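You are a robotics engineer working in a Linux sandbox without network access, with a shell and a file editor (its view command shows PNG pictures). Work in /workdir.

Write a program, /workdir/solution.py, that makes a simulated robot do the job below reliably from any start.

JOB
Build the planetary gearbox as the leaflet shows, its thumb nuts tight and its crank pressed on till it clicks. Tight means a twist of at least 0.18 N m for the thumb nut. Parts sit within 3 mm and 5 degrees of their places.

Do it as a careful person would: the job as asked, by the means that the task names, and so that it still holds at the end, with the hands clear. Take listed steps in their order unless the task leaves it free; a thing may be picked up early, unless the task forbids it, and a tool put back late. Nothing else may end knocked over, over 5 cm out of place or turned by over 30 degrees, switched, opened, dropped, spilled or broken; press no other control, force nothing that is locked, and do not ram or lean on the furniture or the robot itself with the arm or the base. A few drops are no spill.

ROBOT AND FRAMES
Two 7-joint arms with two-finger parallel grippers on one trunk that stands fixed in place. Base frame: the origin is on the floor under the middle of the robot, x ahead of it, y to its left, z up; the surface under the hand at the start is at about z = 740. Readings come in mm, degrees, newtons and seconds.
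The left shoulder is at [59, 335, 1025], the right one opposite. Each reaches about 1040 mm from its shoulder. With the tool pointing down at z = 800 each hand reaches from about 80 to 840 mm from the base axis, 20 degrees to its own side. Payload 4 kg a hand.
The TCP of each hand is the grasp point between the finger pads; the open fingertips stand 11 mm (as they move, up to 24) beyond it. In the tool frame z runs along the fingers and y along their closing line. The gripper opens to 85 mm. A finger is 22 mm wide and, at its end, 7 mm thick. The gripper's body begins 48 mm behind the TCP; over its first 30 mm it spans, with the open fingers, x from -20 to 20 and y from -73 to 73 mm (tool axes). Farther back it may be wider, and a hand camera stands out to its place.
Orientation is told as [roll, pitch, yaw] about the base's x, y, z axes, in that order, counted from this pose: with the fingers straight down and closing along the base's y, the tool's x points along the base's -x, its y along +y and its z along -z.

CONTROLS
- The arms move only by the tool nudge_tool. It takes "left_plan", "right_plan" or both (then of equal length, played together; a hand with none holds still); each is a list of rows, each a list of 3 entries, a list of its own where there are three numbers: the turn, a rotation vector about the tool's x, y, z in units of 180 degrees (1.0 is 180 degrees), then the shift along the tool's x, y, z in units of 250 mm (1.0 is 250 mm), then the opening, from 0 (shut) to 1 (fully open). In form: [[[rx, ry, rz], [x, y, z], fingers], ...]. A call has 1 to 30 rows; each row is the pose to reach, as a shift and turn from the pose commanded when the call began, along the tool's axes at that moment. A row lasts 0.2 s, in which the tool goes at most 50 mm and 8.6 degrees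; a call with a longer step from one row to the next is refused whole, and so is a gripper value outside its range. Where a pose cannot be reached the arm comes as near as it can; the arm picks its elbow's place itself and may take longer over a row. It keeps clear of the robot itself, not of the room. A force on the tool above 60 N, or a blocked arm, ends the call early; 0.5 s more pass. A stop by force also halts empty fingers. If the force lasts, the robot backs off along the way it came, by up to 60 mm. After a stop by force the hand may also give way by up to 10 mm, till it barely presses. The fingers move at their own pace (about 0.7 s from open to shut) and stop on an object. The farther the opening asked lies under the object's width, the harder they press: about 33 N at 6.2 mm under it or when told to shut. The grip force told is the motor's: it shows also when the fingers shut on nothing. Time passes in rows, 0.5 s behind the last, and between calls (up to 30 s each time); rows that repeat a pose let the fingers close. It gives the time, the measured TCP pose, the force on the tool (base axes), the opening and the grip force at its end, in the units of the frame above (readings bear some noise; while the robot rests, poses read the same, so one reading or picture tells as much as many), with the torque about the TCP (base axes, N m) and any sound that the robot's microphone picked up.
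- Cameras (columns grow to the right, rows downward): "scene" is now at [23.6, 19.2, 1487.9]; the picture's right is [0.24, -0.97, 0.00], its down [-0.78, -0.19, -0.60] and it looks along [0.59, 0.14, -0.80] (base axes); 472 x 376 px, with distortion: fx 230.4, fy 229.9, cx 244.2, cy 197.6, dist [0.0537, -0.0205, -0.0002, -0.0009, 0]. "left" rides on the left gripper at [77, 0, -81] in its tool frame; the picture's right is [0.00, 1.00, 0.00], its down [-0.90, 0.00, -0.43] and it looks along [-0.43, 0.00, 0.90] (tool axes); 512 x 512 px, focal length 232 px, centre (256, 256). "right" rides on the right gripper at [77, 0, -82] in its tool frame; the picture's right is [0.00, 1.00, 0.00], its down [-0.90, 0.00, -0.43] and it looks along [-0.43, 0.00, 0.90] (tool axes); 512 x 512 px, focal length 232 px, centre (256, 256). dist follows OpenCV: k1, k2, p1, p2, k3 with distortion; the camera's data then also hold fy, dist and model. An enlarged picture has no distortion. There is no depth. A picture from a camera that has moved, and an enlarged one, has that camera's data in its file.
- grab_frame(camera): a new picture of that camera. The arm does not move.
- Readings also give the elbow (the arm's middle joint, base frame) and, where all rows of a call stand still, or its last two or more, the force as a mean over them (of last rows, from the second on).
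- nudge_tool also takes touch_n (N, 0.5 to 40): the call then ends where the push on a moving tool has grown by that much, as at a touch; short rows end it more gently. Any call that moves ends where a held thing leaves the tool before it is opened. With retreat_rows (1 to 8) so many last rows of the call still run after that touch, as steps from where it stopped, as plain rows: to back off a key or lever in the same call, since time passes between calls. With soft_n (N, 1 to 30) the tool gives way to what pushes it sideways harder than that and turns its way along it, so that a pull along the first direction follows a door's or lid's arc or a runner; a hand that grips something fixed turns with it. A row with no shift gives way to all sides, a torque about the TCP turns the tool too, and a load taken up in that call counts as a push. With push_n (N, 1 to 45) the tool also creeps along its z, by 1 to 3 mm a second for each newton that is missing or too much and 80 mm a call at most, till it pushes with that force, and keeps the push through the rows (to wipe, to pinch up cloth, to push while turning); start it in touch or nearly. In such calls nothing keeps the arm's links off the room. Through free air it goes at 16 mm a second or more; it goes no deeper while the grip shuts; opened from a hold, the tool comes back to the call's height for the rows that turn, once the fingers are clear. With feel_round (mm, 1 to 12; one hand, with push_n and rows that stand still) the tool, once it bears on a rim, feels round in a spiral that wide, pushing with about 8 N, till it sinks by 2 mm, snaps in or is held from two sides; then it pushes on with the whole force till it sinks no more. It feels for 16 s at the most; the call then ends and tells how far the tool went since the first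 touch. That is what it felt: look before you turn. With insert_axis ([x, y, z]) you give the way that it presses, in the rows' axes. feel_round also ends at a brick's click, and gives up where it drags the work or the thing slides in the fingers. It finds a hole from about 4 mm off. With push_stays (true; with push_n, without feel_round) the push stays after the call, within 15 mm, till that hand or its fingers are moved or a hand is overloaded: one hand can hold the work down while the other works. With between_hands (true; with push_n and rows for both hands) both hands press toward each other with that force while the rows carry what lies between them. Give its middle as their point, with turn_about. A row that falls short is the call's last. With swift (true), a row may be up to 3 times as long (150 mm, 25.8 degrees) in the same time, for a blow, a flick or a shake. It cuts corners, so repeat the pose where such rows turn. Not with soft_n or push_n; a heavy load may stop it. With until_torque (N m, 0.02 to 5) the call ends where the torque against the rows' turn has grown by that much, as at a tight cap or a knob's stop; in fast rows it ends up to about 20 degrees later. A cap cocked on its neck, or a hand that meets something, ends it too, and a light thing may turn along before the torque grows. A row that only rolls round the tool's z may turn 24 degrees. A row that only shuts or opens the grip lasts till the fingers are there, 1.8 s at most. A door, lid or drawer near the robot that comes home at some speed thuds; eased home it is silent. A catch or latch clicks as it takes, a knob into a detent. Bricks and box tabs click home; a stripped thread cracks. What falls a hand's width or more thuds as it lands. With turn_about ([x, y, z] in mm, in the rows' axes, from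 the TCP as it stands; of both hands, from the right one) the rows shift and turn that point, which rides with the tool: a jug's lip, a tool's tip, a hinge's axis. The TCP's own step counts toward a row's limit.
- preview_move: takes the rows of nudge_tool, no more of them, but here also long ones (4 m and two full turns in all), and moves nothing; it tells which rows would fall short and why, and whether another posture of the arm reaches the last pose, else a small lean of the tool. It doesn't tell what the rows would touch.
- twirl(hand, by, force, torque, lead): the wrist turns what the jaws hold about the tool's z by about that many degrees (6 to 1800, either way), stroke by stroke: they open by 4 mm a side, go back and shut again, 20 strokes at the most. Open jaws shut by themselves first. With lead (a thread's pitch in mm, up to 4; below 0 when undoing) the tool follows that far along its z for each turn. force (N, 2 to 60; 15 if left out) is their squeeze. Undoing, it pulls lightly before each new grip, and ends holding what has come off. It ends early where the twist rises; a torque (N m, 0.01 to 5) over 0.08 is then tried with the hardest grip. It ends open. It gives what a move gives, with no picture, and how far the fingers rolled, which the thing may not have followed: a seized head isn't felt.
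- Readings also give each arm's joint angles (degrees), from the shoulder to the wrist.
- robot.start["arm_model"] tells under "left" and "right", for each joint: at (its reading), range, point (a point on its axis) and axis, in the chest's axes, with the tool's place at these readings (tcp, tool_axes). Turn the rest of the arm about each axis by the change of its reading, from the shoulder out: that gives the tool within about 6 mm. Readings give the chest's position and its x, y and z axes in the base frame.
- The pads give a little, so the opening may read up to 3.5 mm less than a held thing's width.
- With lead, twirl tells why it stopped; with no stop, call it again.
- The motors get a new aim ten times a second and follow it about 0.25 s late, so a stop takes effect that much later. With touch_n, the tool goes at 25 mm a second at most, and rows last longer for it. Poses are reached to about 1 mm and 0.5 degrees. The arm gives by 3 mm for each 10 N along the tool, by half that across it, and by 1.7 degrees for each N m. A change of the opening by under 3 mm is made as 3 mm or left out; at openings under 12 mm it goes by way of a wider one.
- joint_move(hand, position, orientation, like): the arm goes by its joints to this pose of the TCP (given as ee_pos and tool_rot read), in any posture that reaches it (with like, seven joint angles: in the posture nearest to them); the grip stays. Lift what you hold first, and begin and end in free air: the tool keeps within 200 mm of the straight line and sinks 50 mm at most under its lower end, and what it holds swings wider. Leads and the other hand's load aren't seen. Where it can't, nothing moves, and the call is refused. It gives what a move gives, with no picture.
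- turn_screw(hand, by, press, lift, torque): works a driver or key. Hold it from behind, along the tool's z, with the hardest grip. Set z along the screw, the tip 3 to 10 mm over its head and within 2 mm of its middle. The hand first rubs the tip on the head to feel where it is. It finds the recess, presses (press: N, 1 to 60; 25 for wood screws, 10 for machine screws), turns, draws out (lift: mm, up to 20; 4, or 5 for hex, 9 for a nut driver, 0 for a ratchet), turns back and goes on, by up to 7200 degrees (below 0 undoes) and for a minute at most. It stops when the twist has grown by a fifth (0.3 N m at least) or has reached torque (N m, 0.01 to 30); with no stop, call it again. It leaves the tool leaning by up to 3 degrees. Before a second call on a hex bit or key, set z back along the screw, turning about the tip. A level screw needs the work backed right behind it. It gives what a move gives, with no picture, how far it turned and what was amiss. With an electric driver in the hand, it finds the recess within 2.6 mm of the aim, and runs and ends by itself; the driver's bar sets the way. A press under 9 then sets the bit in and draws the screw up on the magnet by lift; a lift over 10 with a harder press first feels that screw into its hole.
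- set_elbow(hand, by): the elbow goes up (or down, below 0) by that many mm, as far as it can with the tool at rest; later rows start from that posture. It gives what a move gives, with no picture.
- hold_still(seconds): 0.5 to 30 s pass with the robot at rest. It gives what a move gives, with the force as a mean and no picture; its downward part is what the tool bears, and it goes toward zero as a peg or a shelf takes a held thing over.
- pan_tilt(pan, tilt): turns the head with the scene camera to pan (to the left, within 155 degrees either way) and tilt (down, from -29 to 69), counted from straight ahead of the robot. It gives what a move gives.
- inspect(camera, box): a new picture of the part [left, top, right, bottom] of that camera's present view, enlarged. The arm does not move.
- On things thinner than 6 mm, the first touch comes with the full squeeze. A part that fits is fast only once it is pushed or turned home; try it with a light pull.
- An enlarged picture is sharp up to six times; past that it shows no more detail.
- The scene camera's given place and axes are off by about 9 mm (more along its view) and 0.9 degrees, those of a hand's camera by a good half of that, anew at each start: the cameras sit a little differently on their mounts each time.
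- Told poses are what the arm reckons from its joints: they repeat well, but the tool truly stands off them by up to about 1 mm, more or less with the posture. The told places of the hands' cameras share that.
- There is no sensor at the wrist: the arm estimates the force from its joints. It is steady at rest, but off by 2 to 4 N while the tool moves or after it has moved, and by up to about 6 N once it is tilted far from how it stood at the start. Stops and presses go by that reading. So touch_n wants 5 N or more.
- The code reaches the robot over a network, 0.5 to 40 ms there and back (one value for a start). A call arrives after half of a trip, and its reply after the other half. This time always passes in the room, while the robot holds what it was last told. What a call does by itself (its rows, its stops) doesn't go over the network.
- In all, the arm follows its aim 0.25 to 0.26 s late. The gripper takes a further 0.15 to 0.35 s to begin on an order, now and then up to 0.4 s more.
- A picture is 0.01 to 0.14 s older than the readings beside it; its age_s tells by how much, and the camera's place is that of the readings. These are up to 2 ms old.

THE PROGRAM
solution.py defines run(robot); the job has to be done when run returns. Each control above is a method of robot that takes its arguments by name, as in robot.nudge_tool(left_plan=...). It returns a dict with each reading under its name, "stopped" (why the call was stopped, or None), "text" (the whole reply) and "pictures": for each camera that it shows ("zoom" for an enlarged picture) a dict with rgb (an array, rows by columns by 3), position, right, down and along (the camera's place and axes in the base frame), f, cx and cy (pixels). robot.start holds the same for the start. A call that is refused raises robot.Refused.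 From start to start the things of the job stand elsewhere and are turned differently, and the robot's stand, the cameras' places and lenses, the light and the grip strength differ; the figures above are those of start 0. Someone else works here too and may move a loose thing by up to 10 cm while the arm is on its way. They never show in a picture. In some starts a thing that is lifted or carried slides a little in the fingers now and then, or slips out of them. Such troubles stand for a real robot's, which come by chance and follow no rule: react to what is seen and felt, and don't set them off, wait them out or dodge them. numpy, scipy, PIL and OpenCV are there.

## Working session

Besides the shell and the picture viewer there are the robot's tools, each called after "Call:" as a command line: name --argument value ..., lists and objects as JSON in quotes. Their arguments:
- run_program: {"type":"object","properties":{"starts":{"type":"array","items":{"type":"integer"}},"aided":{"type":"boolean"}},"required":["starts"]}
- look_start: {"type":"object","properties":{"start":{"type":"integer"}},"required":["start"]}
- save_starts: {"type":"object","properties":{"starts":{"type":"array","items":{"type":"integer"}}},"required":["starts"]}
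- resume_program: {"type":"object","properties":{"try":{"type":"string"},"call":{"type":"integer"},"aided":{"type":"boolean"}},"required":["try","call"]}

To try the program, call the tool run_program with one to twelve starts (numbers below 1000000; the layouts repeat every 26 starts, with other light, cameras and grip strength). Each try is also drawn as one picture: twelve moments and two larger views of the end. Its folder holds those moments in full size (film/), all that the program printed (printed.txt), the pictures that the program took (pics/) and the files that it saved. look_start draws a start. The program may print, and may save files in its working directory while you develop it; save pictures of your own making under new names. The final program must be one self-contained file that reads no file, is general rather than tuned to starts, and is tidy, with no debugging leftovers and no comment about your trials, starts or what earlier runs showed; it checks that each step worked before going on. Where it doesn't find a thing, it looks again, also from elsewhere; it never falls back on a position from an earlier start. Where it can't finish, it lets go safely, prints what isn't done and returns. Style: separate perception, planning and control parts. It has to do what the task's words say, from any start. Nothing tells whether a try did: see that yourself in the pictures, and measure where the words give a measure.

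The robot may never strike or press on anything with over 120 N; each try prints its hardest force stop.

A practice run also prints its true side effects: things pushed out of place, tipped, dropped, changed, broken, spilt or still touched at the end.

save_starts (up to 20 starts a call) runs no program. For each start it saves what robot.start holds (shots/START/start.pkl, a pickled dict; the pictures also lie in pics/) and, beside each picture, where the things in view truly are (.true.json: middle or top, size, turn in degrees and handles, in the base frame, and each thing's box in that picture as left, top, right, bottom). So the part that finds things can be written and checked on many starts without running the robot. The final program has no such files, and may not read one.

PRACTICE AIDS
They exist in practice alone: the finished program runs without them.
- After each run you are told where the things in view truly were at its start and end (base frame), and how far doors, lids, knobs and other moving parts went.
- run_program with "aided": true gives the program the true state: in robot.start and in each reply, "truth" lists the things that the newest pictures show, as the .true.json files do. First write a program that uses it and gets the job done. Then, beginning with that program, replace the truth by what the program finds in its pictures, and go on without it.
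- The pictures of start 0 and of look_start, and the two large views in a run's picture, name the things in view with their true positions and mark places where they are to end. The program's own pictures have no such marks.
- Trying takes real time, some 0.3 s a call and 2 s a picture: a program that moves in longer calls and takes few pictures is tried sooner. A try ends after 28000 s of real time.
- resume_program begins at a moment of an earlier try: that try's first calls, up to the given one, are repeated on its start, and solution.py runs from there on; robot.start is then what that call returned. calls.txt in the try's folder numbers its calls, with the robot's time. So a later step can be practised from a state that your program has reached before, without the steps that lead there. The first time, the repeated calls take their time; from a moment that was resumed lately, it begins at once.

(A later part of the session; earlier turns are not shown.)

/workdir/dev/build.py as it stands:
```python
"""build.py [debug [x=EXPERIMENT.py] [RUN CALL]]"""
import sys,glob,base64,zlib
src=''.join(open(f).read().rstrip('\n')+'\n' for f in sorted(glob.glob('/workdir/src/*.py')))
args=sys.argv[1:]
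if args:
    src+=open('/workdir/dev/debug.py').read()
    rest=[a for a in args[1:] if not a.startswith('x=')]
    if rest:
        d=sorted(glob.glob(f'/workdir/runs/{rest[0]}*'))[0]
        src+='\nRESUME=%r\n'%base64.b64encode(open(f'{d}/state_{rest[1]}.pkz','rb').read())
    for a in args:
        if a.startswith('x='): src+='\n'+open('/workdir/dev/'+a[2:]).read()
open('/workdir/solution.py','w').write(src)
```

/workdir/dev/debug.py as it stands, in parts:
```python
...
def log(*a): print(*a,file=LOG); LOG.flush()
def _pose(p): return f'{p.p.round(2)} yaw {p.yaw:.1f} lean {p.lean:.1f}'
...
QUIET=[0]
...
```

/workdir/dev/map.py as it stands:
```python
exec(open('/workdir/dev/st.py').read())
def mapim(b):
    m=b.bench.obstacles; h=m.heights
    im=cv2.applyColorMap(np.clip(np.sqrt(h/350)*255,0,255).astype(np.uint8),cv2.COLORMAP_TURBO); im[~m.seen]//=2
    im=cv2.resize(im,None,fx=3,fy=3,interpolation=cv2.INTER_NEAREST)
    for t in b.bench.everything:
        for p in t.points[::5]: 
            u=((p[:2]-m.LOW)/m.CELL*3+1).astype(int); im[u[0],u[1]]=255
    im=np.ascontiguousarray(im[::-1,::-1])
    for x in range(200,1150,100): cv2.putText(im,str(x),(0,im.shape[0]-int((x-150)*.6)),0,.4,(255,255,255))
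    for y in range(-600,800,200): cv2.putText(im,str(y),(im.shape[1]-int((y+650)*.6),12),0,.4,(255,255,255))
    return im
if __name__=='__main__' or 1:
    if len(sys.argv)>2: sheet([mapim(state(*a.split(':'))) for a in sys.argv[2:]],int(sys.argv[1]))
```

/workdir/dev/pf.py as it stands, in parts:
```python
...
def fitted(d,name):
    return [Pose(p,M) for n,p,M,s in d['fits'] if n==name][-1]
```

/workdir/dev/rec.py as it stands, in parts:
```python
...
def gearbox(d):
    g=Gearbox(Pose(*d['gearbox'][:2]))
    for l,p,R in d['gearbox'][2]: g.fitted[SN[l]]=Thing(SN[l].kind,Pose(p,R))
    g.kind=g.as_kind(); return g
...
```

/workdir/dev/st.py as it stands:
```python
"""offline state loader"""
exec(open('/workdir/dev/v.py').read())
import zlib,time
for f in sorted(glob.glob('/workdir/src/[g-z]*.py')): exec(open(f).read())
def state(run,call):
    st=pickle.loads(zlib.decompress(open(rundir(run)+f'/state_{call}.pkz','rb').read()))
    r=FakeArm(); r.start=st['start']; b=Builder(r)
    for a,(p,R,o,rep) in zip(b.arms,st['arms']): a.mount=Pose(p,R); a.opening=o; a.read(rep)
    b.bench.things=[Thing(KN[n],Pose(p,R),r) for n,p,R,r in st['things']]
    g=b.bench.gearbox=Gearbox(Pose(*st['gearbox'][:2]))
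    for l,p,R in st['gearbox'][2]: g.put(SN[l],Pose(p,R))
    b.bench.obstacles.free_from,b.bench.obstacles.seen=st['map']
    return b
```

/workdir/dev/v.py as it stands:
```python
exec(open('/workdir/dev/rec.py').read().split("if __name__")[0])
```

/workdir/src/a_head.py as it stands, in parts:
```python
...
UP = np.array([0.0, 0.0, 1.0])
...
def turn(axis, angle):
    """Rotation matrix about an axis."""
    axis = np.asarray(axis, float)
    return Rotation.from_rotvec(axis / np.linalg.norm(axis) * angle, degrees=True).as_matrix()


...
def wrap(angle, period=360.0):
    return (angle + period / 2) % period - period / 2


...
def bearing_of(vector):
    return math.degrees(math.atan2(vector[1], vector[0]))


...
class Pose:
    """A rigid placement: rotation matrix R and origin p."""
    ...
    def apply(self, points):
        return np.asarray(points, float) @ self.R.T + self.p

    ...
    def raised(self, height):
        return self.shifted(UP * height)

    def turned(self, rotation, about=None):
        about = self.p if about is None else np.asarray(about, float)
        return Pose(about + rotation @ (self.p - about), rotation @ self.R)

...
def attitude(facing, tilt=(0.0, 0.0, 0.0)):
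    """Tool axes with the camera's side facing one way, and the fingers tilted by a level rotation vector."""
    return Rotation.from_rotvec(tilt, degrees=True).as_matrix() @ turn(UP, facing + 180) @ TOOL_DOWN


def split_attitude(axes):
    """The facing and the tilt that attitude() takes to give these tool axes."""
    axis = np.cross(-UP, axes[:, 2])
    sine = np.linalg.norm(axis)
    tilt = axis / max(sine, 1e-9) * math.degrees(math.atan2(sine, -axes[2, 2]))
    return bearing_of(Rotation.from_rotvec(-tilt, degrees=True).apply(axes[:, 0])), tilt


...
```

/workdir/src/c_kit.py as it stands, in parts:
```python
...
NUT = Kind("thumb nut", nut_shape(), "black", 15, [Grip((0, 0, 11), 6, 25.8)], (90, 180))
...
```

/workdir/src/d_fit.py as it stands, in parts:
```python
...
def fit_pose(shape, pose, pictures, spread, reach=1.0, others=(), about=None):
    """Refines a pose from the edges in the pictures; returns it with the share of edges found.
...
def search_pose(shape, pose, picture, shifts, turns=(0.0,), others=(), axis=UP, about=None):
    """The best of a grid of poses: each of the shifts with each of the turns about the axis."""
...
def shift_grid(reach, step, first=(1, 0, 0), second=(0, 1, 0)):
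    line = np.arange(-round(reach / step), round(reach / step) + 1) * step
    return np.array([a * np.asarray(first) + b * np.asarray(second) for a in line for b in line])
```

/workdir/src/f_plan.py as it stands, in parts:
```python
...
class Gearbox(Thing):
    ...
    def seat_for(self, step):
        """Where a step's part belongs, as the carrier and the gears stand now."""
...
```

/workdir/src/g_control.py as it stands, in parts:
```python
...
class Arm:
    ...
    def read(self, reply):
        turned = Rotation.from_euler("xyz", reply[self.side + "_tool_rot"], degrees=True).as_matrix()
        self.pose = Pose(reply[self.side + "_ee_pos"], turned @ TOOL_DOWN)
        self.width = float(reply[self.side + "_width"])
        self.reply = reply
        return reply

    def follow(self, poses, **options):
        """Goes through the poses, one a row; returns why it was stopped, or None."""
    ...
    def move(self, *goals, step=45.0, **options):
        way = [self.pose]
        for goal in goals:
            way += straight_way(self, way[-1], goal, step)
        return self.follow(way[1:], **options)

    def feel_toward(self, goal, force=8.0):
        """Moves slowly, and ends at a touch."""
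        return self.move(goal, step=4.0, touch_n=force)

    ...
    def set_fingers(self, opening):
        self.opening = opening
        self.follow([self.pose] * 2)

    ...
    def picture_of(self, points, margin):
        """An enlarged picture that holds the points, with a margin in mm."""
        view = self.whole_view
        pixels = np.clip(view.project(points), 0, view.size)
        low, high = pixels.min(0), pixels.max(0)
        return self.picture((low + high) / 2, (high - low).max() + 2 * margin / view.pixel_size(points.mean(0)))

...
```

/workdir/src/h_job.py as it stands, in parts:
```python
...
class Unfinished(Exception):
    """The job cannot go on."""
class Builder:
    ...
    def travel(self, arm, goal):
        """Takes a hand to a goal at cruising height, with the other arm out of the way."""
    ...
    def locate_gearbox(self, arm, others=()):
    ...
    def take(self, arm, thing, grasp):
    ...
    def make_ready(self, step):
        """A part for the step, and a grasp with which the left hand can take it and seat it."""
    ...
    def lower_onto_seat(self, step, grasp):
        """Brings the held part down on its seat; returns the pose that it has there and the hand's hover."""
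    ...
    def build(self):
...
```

```bash
cd /workdir && cut -c1-260 runs/015_start11/log.txt; python3 dev/rec.py 015 0-14 5 320
```

```text
free 30 4 30.9 2.2
   later 30.4
free 60 4 61.1 3.5
   later 61.2
free 60 10 60.7 2.9
   later 60.3
     miss [-0.6 -0.3  1.5] rows 2 {} force [2.5, 2.2, 0.8] t 1516.8
free 60 3 60.8 4.5
   later 60.7
free 60 6 60.3 3.0
   later 59.9
free 20 1.5 19.8 3.3
   later 19.6
  take left crank [802.91  32.25 747.06] yaw 105.3 lean 84.7 tilt 24 wrist [689.  50.  44.]
   fit #0 crank [802.34  33.75 748.28] yaw 103.3 lean 87.9 sup 0.63 d [-0.57  0.5   1.22] [-1.4  3.1 -1.2]
     fingers 0 -> 13.3 at [813.6  71.3 770.2] force [0.3, 2.1, 0.5]
  set down [421.84  59.34 749.86] yaw -72.7 lean 84.7 wrist [ 556.   64. -148.]
     fingers 25 -> 26.0 at [414.1  21.1 770.1] force [1.2, 2.1, 1.0]
  take left crank [422.12  59.26 749.86] yaw -72.7 lean 84.7 tilt 42 wrist [382.  42. -18.]
   fit #1 crank [417.53  56.88 751.28] yaw -83.7 lean 83.2 sup 0.40 d [-1.34  0.8   1.43] [6.7 2.4 0.6]
crank: the crank is not where it was
  bench: crank 410,40 l90 r0.83; gearbox 644,133 l0 r1.00; spacer 628,-324 l0 r0.39
free 30 4 30.4 2.1
   later 29.8
free 60 4 60.5 3.5
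   later 60.2
free 60 10 59.9 2.9
   later 59.5
free 60 3 60.1 4.6
   later 59.9
free 60 6 60.6 3.0
   later 60.3
free 20 1.5 19.9 3.3
   later 19.6
  take left crank [422.19  59.86 749.49] yaw -80.3 lean 90.5 tilt 45 wrist [381.  45. -14.]
   fit #3 crank [421.7   59.44 749.75] yaw -83.6 lean 88.8 sup 0.74 d [1.51 0.58 0.26] [2.9 2.4 0.1]
     fingers 0 -> 13.6 at [397.9  15.9 765.6] force [1.3, 0.8, 1.4]
  set down [399.5   52.63 740.  ] yaw -50.3 lean 0.0 wrist [ 558.   71. -147.]
     stop stopped in row 3 (left hand): touch [438.6  39.8 774.1] [2.0, 3.0, 2.1] w 13.6 {}
     fingers 26 -> 25.1 at [438.6  39.8 774.1] force [2.2, 3.3, 1.4]
ready at 574
  take left crank [401.75  54.65 740.  ] yaw -50.3 lean 0.0 tilt 0 wrist [442.  32. -11.]
   fit #4 crank [402.9  55.6 740. ] yaw -51.5 lean 0.0 sup 0.62 d [ 0.15 -0.05  0.  ] [ 0.   0.  -1.2]
     fingers 0 -> 20.1 at [403.4  55.4 767.7] force [1.4, 2.6, -0.2]
   fit #5 crank [636.37 131.32 828.42] yaw -85.0 lean 0.4 sup 0.69 d [ 0.02  0.2  -0.48] [-0.5 -0.  -0.6]
   fit #6 group [636.59 131.37 739.94] yaw -79.8 lean 0.3 sup 0.75 d [ 0.11 -0.24 -0.01] [-0.3  0.1  0.2]
   fit #6 group [636.59 131.37 739.94] yaw -80.3 lean 0.3 sup 0.71 d [0. 0. 0.] [ 0.  -0.  -0.5]
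   fit #6 group [636.59 131.37 739.94] yaw -76.7 lean 0.3 sup 0.79 d [0. 0. 0.] [0.  0.  3.1]
above [ 0.29 -0.35 -1.21]
     > nudge_tool {'push_n': 10} {'stopped': None, 'clock': 1656.9, "left joints allow a turn about the tool's z of": [140.0, -270.0]} [637.2, 130.1, 830.7] [-0.6, 2.0, 9.9] [-0.2, 0.31, -0.17] 20.1
push 10 [ 0.49 -0.55 -1.41] 
     > nudge_tool {'push_n': 15} {'stopped': None, 'clock': 1659.0, "left joints allow a turn about the tool's z of": [140.0, -270.0]} [637.5, 130.2, 830.5] [-2.2, 1.7, 14.6] [-0.19, 0.36, -0.16] 20.1
push 15 [ 0.79 -0.45 -1.61] 
     > nudge_tool {'push_n': 20} {'stopped': None, 'clock': 1661.2, "left joints allow a turn about the tool's z of": [140.0, -270.0]} [637.9, 130.2, 830.2] [-3.5, 4.0, 19.7] [-0.37, 0.17, -0.12] 20.1
push 20 [ 1.19 -0.45 -1.91] 
     > nudge_tool {'push_n': 25} {'stopped': None, 'clock': 1663.3, "left joints allow a turn about the tool's z of": [140.0, -270.0]} [637.9, 129.4, 825.5] [-4.6, 4.1, 22.5] [-0.31, 0.38, -0.12] 20.1
     miss [ 0.  -0.8 -4.7] rows 8 {'push_n': 25} force [-4.6, 4.1, 22.5] t 1663.3
push 25 [ 1.19 -1.25 -6.61] 
     > nudge_tool {'push_n': 30} {'stopped': None, 'clock': 1665.5, "left joints allow a turn about the tool's z of": [140.0, -270.0]} [637.9, 129.5, 825.0] [-7.3, 5.8, 29.8] [-0.42, 0.54, -0.08] 20.1
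push 30 [ 1.19 -1.15 -7.11] 
     > nudge_tool {'push_n': 35} {'stopped': None, 'clock': 1667.6, "left joints allow a turn about the tool's z of": [140.0, -270.0]} [637.9, 129.5, 824.9] [-9.4, 6.5, 35.2] [-0.41, 0.63, -0.07] 20.1
push 35 [ 1.19 -1.15 -7.21] 
     > nudge_tool {'push_n': 40} {'stopped': None, 'clock': 1669.7, "left joints allow a turn about the tool's z of": [140.0, -270.0]} [638.0, 129.5, 824.9] [-10.9, 7.0, 39.5] [-0.36, 0.72, -0.1] 20.1
push 40 [ 1.29 -1.15 -7.21] 
     fingers 27 -> 26.7 at [637.6 129.9 825.5] force [1.6, 3.6, 0.4]
     miss [ -0.31   0.35 -28.1 ] rows 2 {} force [1.8, 2.0, 1.2] t 1672.9
   fit #7 crank [636.95 131.28 802.93] yaw -80.7 lean 0.5 sup 0.64 d [ 0.29 -0.29 -1.8 ] [-0.4 -0.1  0.3]
   fit #8 crank [636.78 131.59 802.71] yaw -81.2 lean 0.1 sup 0.74 d [ 0.12  0.02 -0.02] [ 0.  -0.1 -0.2]
   fit #9 crank [636.76 131.53 802.96] yaw -80.5 lean 0.5 sup 0.62 d [ 0.11 -0.05  0.63] [-0.2 -0.5  0.5]
Not done: experiment
END cpu 27
```

View /workdir/pics/sheet.png

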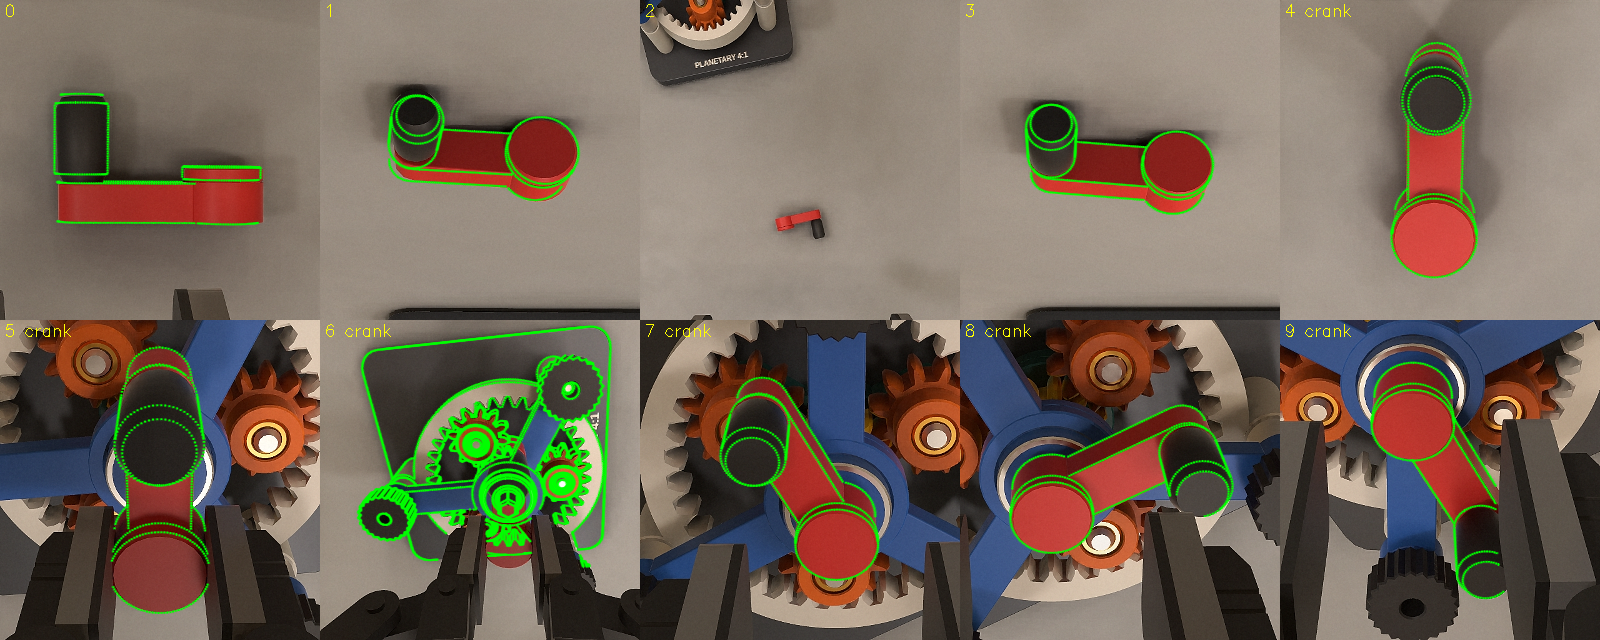

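```bash
cd /workdir && tail -22 runs/015_start11/calls.txt; cat > dev/x3.py <<'E'
_fit0=Builder.fit
def T(arm,tag):
    extra=[l for l in arm.reply['text'].splitlines() if not l.startswith(('left_','right_','chest','head','clock','left joints'))]
    log(tag,arm.pose.p,arm.reply['left_contact_force'],arm.width,arm.reply['left_finger_force'],extra)
def fit(b,step):
    arm=b.left
    thing,grasp=b.make_ready(step)
    b.take(arm,thing,grasp)
    tool,hover=b.lower_onto_seat(step,grasp); T(arm,'lowered')
    log('keys',list(arm.reply))
    arm.load=None; arm.set_fingers(grasp.release); T(arm,'opened'); arm.move(hover,step=25); T(arm,'up')
    arm.set_fingers(0.0); T(arm,'shut')
    pose=b.bench.gearbox.seat_for(step)
    top=Pose(pose.p+UP*(14+24.1),hover.R)
    arm.move(top.raised(12)); arm.feel_toward(top.raised(-6),6); T(arm,'touch')
    for f in (10,15,20,25,30,35,40,45):
        arm.follow([arm.pose]*6,push_n=f); T(arm,f'push {f}')
    arm.move(hover,step=25); T(arm,'up')
    # pull test
    arm.set_fingers(grasp.opening); arm.move(tool.raised(-1)); arm.set_fingers(0.0); T(arm,'regrip')
    for i in range(5): arm.move(arm.pose.raised(1.3)); T(arm,'pull')
    raise Unfinished('experiment')
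Builder.fit=fit
E
python3 dev/build.py debug x=x3.py 015 574
```

```text
579 1641.9 s nudge_tool
580 1643.2 s nudge_tool
581 1645.2 s nudge_tool
582 1645.3 s inspect
583 1645.5 s inspect
584 1653.2 s nudge_tool
585 1654.7 s nudge_tool
586 1656.9 s nudge_tool
587 1659.0 s nudge_tool
588 1661.2 s nudge_tool
589 1663.3 s nudge_tool
590 1665.5 s nudge_tool
591 1667.6 s nudge_tool
592 1669.7 s nudge_tool
593 1671.9 s nudge_tool
594 1672.9 s nudge_tool
595 1674.2 s nudge_tool
596 1674.3 s inspect
597 1680.8 s nudge_tool
598 1680.8 s inspect
599 1687.3 s nudge_tool
600 1687.4 s inspect
```

Call:
resume_program --try "015_start11" --call 574

```text
start 11: the program ran to its end; ended at 1687 s after 33 calls; force stops 0; side effects: gb bearing is still touched; picture: runs/016_start11/film.png
truly, at the start (base frame, mm): gearbox base middle [646.0, 133.0, 772.0], turned -80.0 degrees; large bearing middle [511.0, 173.0, 744.0], turned 68.0 degrees; large bearing middle [655.0, 10.0, 744.0], turned -173.0 degrees; planet carrier middle [602.0, 520.0, 758.0], turned 92.0 degrees; brass bush middle [711.0, -29.0, 751.0], turned 179.0 degrees; planet gear middle [527.0, -141.0, 750.0], turned -132.0 degrees; brass bush middle [467.0, -142.0, 751.0], turned -145.0 degrees; planet gear middle [752.0, -173.0, 750.0], turned 126.0 degrees; brass bush middle [773.0, 178.0, 751.0], turned -148.0 degrees; planet gear middle [694.0, -275.0, 750.0], turned -44.0 degrees; sun gear middle [486.0, 99.0, 764.0], turned 178.0 degrees; ring gear middle [601.0, 350.0, 754.0], turned -98.0 degrees; spacer middle [669.0, -52.0, 746.0], turned -21.0 degrees; spacer middle [460.0, 187.0, 746.0], turned 52.0 degrees; spacer middle [689.0, -213.0, 746.0], turned 63.0 degrees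; top bridge middle [786.0, 330.0, 744.0], turned -70.0 degrees
truly, at the end (base frame, mm): gearbox base middle [645.0, 133.0, 772.0], turned -80.0 degrees; large bearing middle [636.0, 132.0, 797.0], turned -160.0 degrees; planet carrier middle [641.0, 126.0, 769.0], turned 39.0 degrees; brass bush middle [607.0, 127.0, 774.0], turned -141.0 degrees; planet gear middle [656.0, 108.0, 775.0], turned -122.0 degrees; brass bush middle [655.0, 109.0, 774.0], turned -107.0 degrees; planet gear middle [648.0, 159.0, 775.0], turned -123.0 degrees; brass bush middle [648.0, 160.0, 774.0], turned -153.0 degrees; planet gear middle [607.0, 127.0, 775.0], turned -1.0 degrees; sun gear middle [637.0, 131.0, 787.0], turned -145.0 degrees; ring gear middle [634.0, 124.0, 763.0], turned 160.0 degrees; spacer middle [597.0, 178.0, 783.0], turned 34.0 degrees; spacer middle [698.0, 142.0, 783.0], turned 63.0 degrees; spacer middle [616.0, 73.0, 783.0], turned 103.0 degrees; top bridge middle [652.0, 134.0, 793.0], turned -80.0 degrees; thumb nut middle [616.0, 73.0, 804.0], turned 73.0 degrees
Not done: experiment
```

```bash
cd /workdir && grep -v -E "fit #|> nudge" runs/016_start11/log.txt | cut -c1-420
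```

```text
  take left crank [401.75  54.65 740.  ] yaw -50.3 lean 0.0 tilt 0 wrist [442.  32. -11.]
     fingers 0 -> 20.1 at [402.7  54.8 767. ] force [0.9, 2.8, 0.1]
     miss [0.11 0.35 1.87] rows 5 {'touch_n': 8.0} force [-0.3, 2.7, 2.6] t 1657.8
lowered [636.9 129.7 830.1] [-0.3, 2.7, 2.6] 20.1 36.6 []
keys ['stopped', 'text', 'clock', 'left_ee_pos', 'left_tool_rot', 'left_contact_force', 'left_torque', 'left_width', 'left_finger_force', 'left_joint angles', 'left_elbow', 'right_ee_pos', 'right_tool_rot', 'right_contact_force', 'right_torque', 'right_width', 'right_finger_force', 'right_joint angles', 'right_elbow', "left joints allow a turn about the tool's z of", 'chest position', 'chest axes', 'head pan, tilt', 
     miss [ 0.  -0.1 -1.7] rows 2 {} force [1.6, 1.6, -0.3] t 1659.1
     fingers 27 -> 26.7 at [636.9 129.6 828.4] force [1.6, 1.6, -0.3]
opened [636.9 129.6 828.4] [1.6, 1.6, -0.3] 26.7 0.0 []
up [636.8 129.4 855.9] [2.0, 3.5, -0.3] 26.7 0.0 []
     fingers 0 -> 0.0 at [636.9 128.5 854.8] force [1.7, 2.2, -0.3]
shut [636.9 128.5 854.8] [1.7, 2.2, -0.3] 0.0 30.0 []
     stop stopped in row 5 (left hand): touch [636.8 130.2 841. ] [0.3, 1.9, 0.5] w 0.0 {}
touch [636.8 130.2 841. ] [0.3, 1.9, 0.5] 0.0 29.8 ["stopped in row 5 (left hand): the force on the tool changed by as much as was asked; the commanded pose now lies on the row's line, as far along as the tool got"]
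push 10 [637.1 130.2 840.7] [-0.4, 4.6, 10.4] 0.0 26.7 []
push 15 [637.5 130.5 840.6] [-2.2, 5.4, 14.6] 0.0 27.0 []
push 20 [637.8 130.5 840.5] [-4.0, 6.1, 20.4] 0.0 26.6 []
push 25 [637.8 130.6 839.4] [-4.0, 6.7, 26.5] 0.0 26.8 ['heard: snap']
push 30 [637.8 130.5 839.3] [-4.3, 6.9, 30.5] 0.0 26.9 []
push 35 [638.  130.5 839.2] [-5.7, 7.8, 34.3] 0.0 27.4 []
push 40 [638.2 130.5 839.2] [-8.0, 8.6, 40.7] 0.0 26.5 []
push 45 [638.3 130.5 839.1] [-9.0, 9.2, 44.0] 0.0 27.1 []
     miss [  0.59   0.82 -16.13] rows 1 {} force [0.2, 5.2, 20.8] t 1678.9
up [637.4 130.  839.6] [0.2, 5.2, 20.8] 0.0 27.0 []
     fingers 32 -> 31.9 at [637.5 130.  840. ] force [0.9, 2.5, 0.6]
     miss [-0.59 -0.65 -9.83] rows 1 {} force [0.6, 3.4, 9.0] t 1681.9
     fingers 0 -> 27.6 at [636.9 128.8 820.5] force [2.6, 3.2, 9.4]
regrip [636.9 128.8 820.5] [2.6, 3.2, 9.4] 27.6 36.9 []
pull [636.9 128.7 820.5] [3.2, 3.0, 7.4] 27.6 36.5 []
pull [636.9 128.7 820.5] [3.5, 2.9, 6.1] 27.6 37.2 []
pull [636.9 128.8 820.5] [4.1, 2.6, 4.7] 27.6 36.8 []
pull [636.8 128.8 820.5] [5.4, 2.2, 1.6] 27.6 37.0 []
pull [636.7 129.1 820.7] [5.5, 1.9, 0.0] 27.6 36.7 []
Not done: experiment
END cpu 12
```

```bash
cd /workdir
cat > dev/x4.py <<'E'
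def T(arm,tag):
    extra=[l[:90] for l in arm.reply['text'].splitlines() if not l.startswith(('left_','right_','chest','head','clock','left joints'))]
    log(tag,arm.pose.p,round(arm.pose.yaw if 0 else split_attitude(arm.pose.R)[0],1),arm.reply['left_contact_force'],arm.reply['left_torque'],arm.width,arm.reply['left_finger_force'],extra)
def fit(b,step):
    arm=b.left; g=b.bench.gearbox
    nuts=[t for t in g.fitted.values() if t.kind is NUT]
    for i,t in enumerate(nuts):
        c=(g.pose@t.pose).p; f=bearing_of(c-arm.shoulder)
        tool=Pose(c+UP*(11-6+23.7),attitude(f)); arm.opening=38; hover=tool.raised(30)
        b.travel(arm,hover); QUIET[0]=1; b.locate_gearbox(arm); QUIET[0]=0; log('base',_pose(g.pose))
        tool=Pose((g.pose@t.pose).p+UP*(11-6+23.7),attitude(f))
        arm.move(tool.raised(5),tool,step=8)
        if i<2:
            T(arm,'open'); arm.set_fingers(0.0); T(arm,'shut')
            out=[]
            for k in range(14):
                arm.move(arm.pose.turned(turn(UP,1.0*(1 if i==0 else -1)))); out.append((round(split_attitude(arm.pose.R)[0]-f,1),arm.reply['left_torque'][2]))
            log('undo' if i==0 else 'tighten',out)
            arm.set_fingers(38); T(arm,'open')
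        else:
            for tq in (0.2,0.3,0.4,0.5,0.7,1.0,1.5):
                arm.read(b.robot.twirl(hand='left',by=90,lead=1.0,torque=tq)); T(arm,f'tw {tq}')
        arm.move(arm.pose.raised(30))
    QUIET[0]=1; b.locate_gearbox(arm); log('base',_pose(g.pose))
    raise Unfinished('experiment')
Builder.fit=fit
E
python3 dev/build.py debug x=x4.py 014 506
```

```text
(no output)
```

Call:
resume_program --try "014_start11" --call 506

```text
start 11: the program ran to its end; ended at 1886 s after 106 calls; force stops 0; side effects: none; picture: runs/017_start11/film.png
truly, at the start (base frame, mm): gearbox base middle [646.0, 133.0, 772.0], turned -80.0 degrees; large bearing middle [511.0, 173.0, 744.0], turned 68.0 degrees; large bearing middle [655.0, 10.0, 744.0], turned -173.0 degrees; planet carrier middle [602.0, 520.0, 758.0], turned 92.0 degrees; brass bush middle [711.0, -29.0, 751.0], turned 179.0 degrees; planet gear middle [527.0, -141.0, 750.0], turned -132.0 degrees; brass bush middle [467.0, -142.0, 751.0], turned -145.0 degrees; planet gear middle [752.0, -173.0, 750.0], turned 126.0 degrees; brass bush middle [773.0, 178.0, 751.0], turned -148.0 degrees; planet gear middle [694.0, -275.0, 750.0], turned -44.0 degrees; sun gear middle [486.0, 99.0, 764.0], turned 178.0 degrees; ring gear middle [601.0, 350.0, 754.0], turned -98.0 degrees; spacer middle [669.0, -52.0, 746.0], turned -21.0 degrees; spacer middle [460.0, 187.0, 746.0], turned 52.0 degrees; spacer middle [689.0, -213.0, 746.0], turned 63.0 degrees; top bridge middle [786.0, 330.0, 744.0], turned -70.0 degrees
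truly, at the end (base frame, mm): gearbox base middle [641.0, 137.0, 772.0], turned -93.0 degrees; large bearing middle [633.0, 138.0, 797.0], turned -176.0 degrees; planet carrier middle [636.0, 132.0, 769.0], turned 26.0 degrees; brass bush middle [603.0, 140.0, 774.0], turned -154.0 degrees; planet gear middle [646.0, 111.0, 775.0], turned -135.0 degrees; brass bush middle [646.0, 112.0, 774.0], turned -119.0 degrees; planet gear middle [650.0, 163.0, 775.0], turned -138.0 degrees; brass bush middle [649.0, 163.0, 774.0], turned -165.0 degrees; planet gear middle [603.0, 140.0, 775.0], turned -15.0 degrees; sun gear middle [633.0, 138.0, 787.0], turned -157.0 degrees; ring gear middle [629.0, 131.0, 763.0], turned 147.0 degrees; spacer middle [605.0, 192.0, 783.0], turned 21.0 degrees; spacer middle [695.0, 134.0, 783.0], turned 50.0 degrees; spacer middle [600.0, 85.0, 783.0], turned 90.0 degrees; top bridge middle [648.0, 137.0, 793.0], turned -93.0 degrees; thumb nut middle [599.0, 86.0, 804.0], turned 43.0 degrees
crank: the gearbox is not where it was
Not done: experiment
```

```bash
cd /workdir && grep -v -E "fit #|> |stop " runs/017_start11/log.txt | cut -c1-330; grep "push_n': 25" runs/016_start11/log.txt | cut -c1-200
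```

```text
base [636.53 131.47 739.87] yaw -79.7 lean 0.0
open [698.2 142.  825.1] -16.7 [1.4, 2.3, 0.1] [-0.32, 0.21, -0.11] 38.4 0.1 []
shut [698.2 142.  825.2] -16.6 [0.9, 2.9, 0.5] [-0.54, 0.18, -0.03] 25.7 37.0 []
undo [(0.4, -0.46), (1.4, -0.35), (2.6, -0.34), (3.4, -0.27), (4.5, -0.27), (5.3, -0.35), (6.7, -0.25), (7.5, -0.21), (8.4, -0.38), (9.6, -0.37), (10.5, -0.1), (11.4, -0.14), (12.6, -0.23), (13.5, -0.32)]
open [698.  142.2 825.1] -2.3 [1.2, 3.9, 0.3] [-0.57, 0.06, -0.15] 38.4 0.1 []
base [635.88 130.89 739.3 ] yaw -79.6 lean 0.0
open [596.9 177.3 824.7] -15.9 [1.6, 1.9, 1.1] [-0.3, 0.11, 0.01] 38.4 0.1 []
shut [597.3 178.5 825. ] -15.9 [1.6, 4.6, 1.0] [-0.47, 0.13, -0.14] 26.0 36.6 []
tighten [(-0.3, 0.06), (-1.4, 0.16), (-2.6, 0.08), (-3.6, 0.09), (-4.3, -0.01), (-5.5, 0.03), (-6.5, 0.01), (-7.3, -0.02), (-8.6, -0.15), (-9.6, 0.0), (-10.5, 0.03), (-11.8, 0.01), (-12.7, -0.05), (-13.5, 0.0)]
open [597.6 178.  824.7] -29.7 [2.4, 2.5, 0.7] [-0.32, 0.16, -0.11] 37.5 0.0 []
base [636.59 132.03 739.94] yaw -79.7 lean 0.0
tw 0.2 [615.5  73.  825.5] -28.2 [0.2, 3.2, 1.3] [-0.46, -0.01, -0.19] 38.4 0.2 ['fingers rolled: 2.0', 'strokes: 2', 'stopped: the twist at the wrist rose to the torque asked for']
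tw 0.3 [615.4  72.9 825.8] -54.3 [0.7, 3.1, -0.4] [-0.4, -0.03, -0.18] 38.4 0.0 ['fingers rolled: 21.0', 'strokes: 2', 'stopped: the twist at the wrist rose to the torque asked for']
tw 0.4 [615.7  73.2 826.1] -143.6 [1.8, 1.7, 0.0] [-0.3, 0.18, -0.17] 38.8 0.0 ['fingers rolled: 90.0', 'strokes: 3']
tw 0.5 [614.6  73.2 826.4] -173.0 [1.0, 2.4, 0.3] [-0.28, 0.03, -0.14] 39.7 0.0 ['fingers rolled: 90.0', 'strokes: 2']
tw 0.7 [614.4  73.6 826.8] 157.3 [2.1, 2.5, -0.8] [-0.34, 0.18, -0.07] 38.8 0.0 ['fingers rolled: 90.0', 'strokes: 2']
tw 1.0 [612.7  76.4 827. ] -172.0 [1.7, 2.8, -0.7] [-0.36, 0.17, -0.24] 38.4 0.1 ['fingers rolled: 90.0', 'strokes: 2']
tw 1.5 [614.2  78.  828.5] 158.4 [2.0, 1.9, -0.5] [-0.2, 0.18, -0.19] 38.4 0.1 ['fingers rolled: 90.0', 'strokes: 2']
crank: the gearbox is not where it was
  bench: crank 816,52 l89 r0.78; gearbox 642,135 l0 r1.00; spacer 628,-324 l0 r0.39
base [634.48 134.46 740.13] yaw -87.5 lean 0.0
open [696.5 137.2 824.4] -16.6 [1.4, 1.9, 1.0] [-0.38, 0.08, -0.19] 38.1 0.0 []
shut [696.4 137.  825.7] -16.6 [3.0, 1.0, 0.8] [-0.41, 0.41, -0.2] 25.7 37.3 []
undo [(1.2, -0.38), (2.1, -0.26), (3.1, -0.21), (4.0, -0.24), (4.9, -0.11), (5.8, -0.21), (6.9, -0.34), (7.9, -0.15), (9.1, -0.21), (10.0, -0.24), (11.1, -0.27), (12.0, -0.22), (13.0, -0.21), (14.0, -0.22)]
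open [696.4 137.  825.6] -2.9 [1.8, 2.3, -0.3] [-0.28, 0.21, -0.15] 37.5 0.0 []
     miss [-0.6  0.7 -1.6] rows 1 {} force [0.6, 2.9, -1.6] t 1743.0
base [634.43 134.62 739.78] yaw -87.3 lean 0.0
open [601.1 187.1 824.4] -14.7 [2.8, 1.3, -1.2] [-0.19, 0.3, -0.04] 37.5 0.1 []
shut [601.  186.7 825.4] -14.7 [1.5, 1.3, -0.3] [-0.49, 0.22, -0.14] 25.7 36.5 []
tighten [(-0.5, -0.03), (-1.5, 0.19), (-2.6, 0.06), (-3.3, 0.15), (-4.6, 0.01), (-5.4, 0.07), (-6.6, 0.09), (-7.4, 0.13), (-8.5, 0.18), (-9.3, 0.35), (-10.5, 0.31), (-11.3, 0.3), (-12.3, 0.23), (-13.5, 0.3)]
open [601.4 186.7 825.1] -28.7 [1.3, 0.6, 0.2] [-0.03, 0.04, -0.07] 37.5 0.1 []
base [634.29 134.68 739.69] yaw -87.7 lean 0.0
tw 0.2 [605.7  79.5 825.6] -26.3 [1.5, 1.3, 0.3] [-0.11, 0.18, 0.0] 38.8 0.2 ['fingers rolled: 1.0', 'strokes: 2', 'stopped: the twist at the wrist rose to the torque asked for']
tw 0.3 [605.6  79.6 825.6] -116.1 [1.6, 1.3, -1.0] [-0.09, 0.17, -0.26] 38.4 0.0 ['fingers rolled: 90.0', 'strokes: 2']
tw 0.4 [606.2  79.9 825.5] -151.5 [1.3, 2.6, 0.0] [-0.29, 0.12, -0.07] 38.8 0.0 ['fingers rolled: 15.0', 'strokes: 2', 'stopped: the twist at the wrist rose to the torque asked for']
tw 0.5 [605.1  79.8 825.6] 178.8 [0.9, 2.7, -0.4] [-0.3, 0.09, -0.26] 38.4 0.1 ['fingers rolled: 90.0', 'strokes: 2']
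tw 0.7 [605.2  79.8 825.9] 149.6 [1.2, 1.2, 0.7] [-0.06, 0.01, -0.14] 38.4 0.0 ['fingers rolled: 90.0', 'strokes: 2']
tw 1.0 [604.6  81.5 826.1] -179.8 [1.3, 2.1, -0.3] [-0.2, 0.07, -0.27] 38.4 0.1 ['fingers rolled: 90.0', 'strokes: 2']
tw 1.5 [604.5  82.4 826.9] 150.9 [0.9, 2.2, 0.6] [-0.19, 0.03, 0.03] 38.4 0.0 ['fingers rolled: 90.0', 'strokes: 2']
base [632.93 137.73 739.84] yaw -92.3 lean 0.0
Not done: experiment
END cpu 141
     > nudge_tool {'push_n': 25} {'stopped': None, 'clock': 1671.2, "left joints allow a turn about the tool's z of": [140.0, -270.0], 'heard': 'snap'} [637.8, 130.6, 839.4] [-4.0, 6.7, 26.5] [-0.32, 
```

```bash
cd /workdir && cat > dev/x4.py <<'E'
def tq(arm,n=10):
    v=[]
    for _ in range(n): arm.follow([arm.pose]); v.append(arm.reply['left_torque'][2])
    return np.mean(v),np.std(v)
def fit(b,step):
    arm=b.left; g=b.bench.gearbox
    nuts=[t for t in g.fitted.values() if t.kind is NUT]
    QUIET[0]=1
    for i,t in enumerate(nuts[:2]):
        c=(g.pose@t.pose).p; f=bearing_of(c-arm.shoulder)
        tool=Pose(c+UP*(11-6+23.7),attitude(f)); arm.opening=38; hover=tool.raised(30)
        b.travel(arm,hover); b.locate_gearbox(arm); log('base',_pose(g.pose))
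        po=g.pose@t.pose; tool=Pose(po.p+UP*(11-6+23.7),attitude(f))
        arm.move(tool.raised(5),tool,step=8)
        p=arm.picture_of(po.apply(NUT.shape.points),3); po,_=search_pose(NUT.shape,po,p,shift_grid(1,.5),np.arange(-7,8,1.)); po,s=fit_pose(NUT.shape,po,[p],(1,1,.3,.3,.3,2)); y0=po.yaw
        log('open',np.round(tq(arm,16),3)); arm.set_fingers(0.0); log('shut',np.round(tq(arm,16),3))
        out=[]
        for k in range(20):
            arm.move(arm.pose.turned(turn(UP,1.3*(1 if i==0 else -1)))); m,s=tq(arm,8)
            p=arm.picture_of(po.apply(NUT.shape.points),3); po,_=search_pose(NUT.shape,po,p,shift_grid(.5,.5),np.arange(-3,3.1,.75)); po,s=fit_pose(NUT.shape,po,[p],(1,1,.1,.3,.3,2))
            out.append(f'{split_attitude(arm.pose.R)[0]-f:.1f}/{wrap(po.yaw-y0):.1f}:{m:.2f}')
        log('undo' if i==0 else 'tighten',' '.join(out))
        arm.set_fingers(38); log('open',np.round(tq(arm,16),3))
        arm.move(arm.pose.raised(30))
    b.locate_gearbox(arm); log('base',_pose(g.pose))
    raise Unfinished('experiment')
Builder.fit=fit
E
python3 dev/build.py debug x=x4.py 014 506
```

```text
(no output)
```

Call:
resume_program --try "014_start11" --call 506

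```text
start 11: the program ran to its end; ended at 1899 s after 511 calls; force stops 0; side effects: none; picture: runs/018_start11/film.png
truly, at the start (base frame, mm): gearbox base middle [646.0, 133.0, 772.0], turned -80.0 degrees; large bearing middle [511.0, 173.0, 744.0], turned 68.0 degrees; large bearing middle [655.0, 10.0, 744.0], turned -173.0 degrees; planet carrier middle [602.0, 520.0, 758.0], turned 92.0 degrees; brass bush middle [711.0, -29.0, 751.0], turned 179.0 degrees; planet gear middle [527.0, -141.0, 750.0], turned -132.0 degrees; brass bush middle [467.0, -142.0, 751.0], turned -145.0 degrees; planet gear middle [752.0, -173.0, 750.0], turned 126.0 degrees; brass bush middle [773.0, 178.0, 751.0], turned -148.0 degrees; planet gear middle [694.0, -275.0, 750.0], turned -44.0 degrees; sun gear middle [486.0, 99.0, 764.0], turned 178.0 degrees; ring gear middle [601.0, 350.0, 754.0], turned -98.0 degrees; spacer middle [669.0, -52.0, 746.0], turned -21.0 degrees; spacer middle [460.0, 187.0, 746.0], turned 52.0 degrees; spacer middle [689.0, -213.0, 746.0], turned 63.0 degrees; top bridge middle [786.0, 330.0, 744.0], turned -70.0 degrees
truly, at the end (base frame, mm): gearbox base middle [645.0, 132.0, 772.0], turned -80.0 degrees; large bearing middle [637.0, 131.0, 797.0], turned -163.0 degrees; planet carrier middle [642.0, 126.0, 769.0], turned 39.0 degrees; brass bush middle [608.0, 127.0, 774.0], turned -141.0 degrees; planet gear middle [656.0, 108.0, 775.0], turned -122.0 degrees; brass bush middle [656.0, 108.0, 774.0], turned -107.0 degrees; planet gear middle [648.0, 159.0, 775.0], turned -123.0 degrees; brass bush middle [648.0, 159.0, 774.0], turned -153.0 degrees; planet gear middle [608.0, 126.0, 775.0], turned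 -1.0 degrees; sun gear middle [638.0, 131.0, 787.0], turned -145.0 degrees; ring gear middle [635.0, 123.0, 763.0], turned 160.0 degrees; spacer middle [698.0, 142.0, 783.0], turned 63.0 degrees; spacer middle [617.0, 72.0, 783.0], turned 103.0 degrees; top bridge middle [653.0, 134.0, 793.0], turned -80.0 degrees; thumb nut middle [617.0, 72.0, 804.0], turned 73.0 degrees; thumb nut middle [597.0, 178.0, 804.0], turned 7.0 degrees
Not done: experiment
```

```bash
cd /workdir && grep -v -E "fit #|> |stop " runs/018_start11/log.txt | cut -c1-530
```

```text
base [636.63 131.27 739.85] yaw -79.6 lean 0.0
open [-0.13  0.01]
shut [-0.15  0.07]
undo 1.2/0.7:-0.20 2.2/1.5:-0.12 3.8/2.8:-0.21 4.8/3.8:-0.22 6.3/5.1:-0.20 7.4/6.2:-0.17 9.0/7.8:-0.03 10.0/8.7:-0.02 11.7/10.4:-0.18 12.7/11.5:-0.12 14.0/12.9:-0.16 15.3/14.3:-0.11 16.7/15.7:-0.20 18.0/16.9:-0.25 19.2/18.0:-0.26 20.3/19.2:-0.12 22.0/20.8:-0.16 23.0/21.9:-0.14 24.3/23.1:-0.11 25.5/24.4:-0.27
open [-0.2   0.01]
base [636.92 131.45 739.64] yaw -79.1 lean 0.0
open [-0.13  0.01]
shut [-0.15  0.12]
tighten -1.0/-0.4:-0.18 -2.3/-0.6:-0.17 -3.6/-1.0:-0.07 -5.0/-1.5:-0.11 -6.2/-1.9:-0.05 -7.5/-2.2:-0.13 -9.0/-2.3:-0.01 -10.1/-2.3:-0.06 -11.6/-2.2:-0.16 -12.7/-2.1:-0.21 -14.2/-2.3:-0.12 -15.2/-2.4:-0.14 -16.8/-2.6:-0.15 -17.7/-2.8:-0.16 -19.2/-3.1:-0.04 -20.4/-3.6:0.02 -21.8/-3.9:0.03 -23.0/-4.2:-0.10 -24.6/-4.6:-0.04 -25.5/-4.7:-0.11
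open [-0.17  0.01]
base [637.05 131.11 739.91] yaw -79.5 lean 0.0
Not done: experiment
END cpu 58
```

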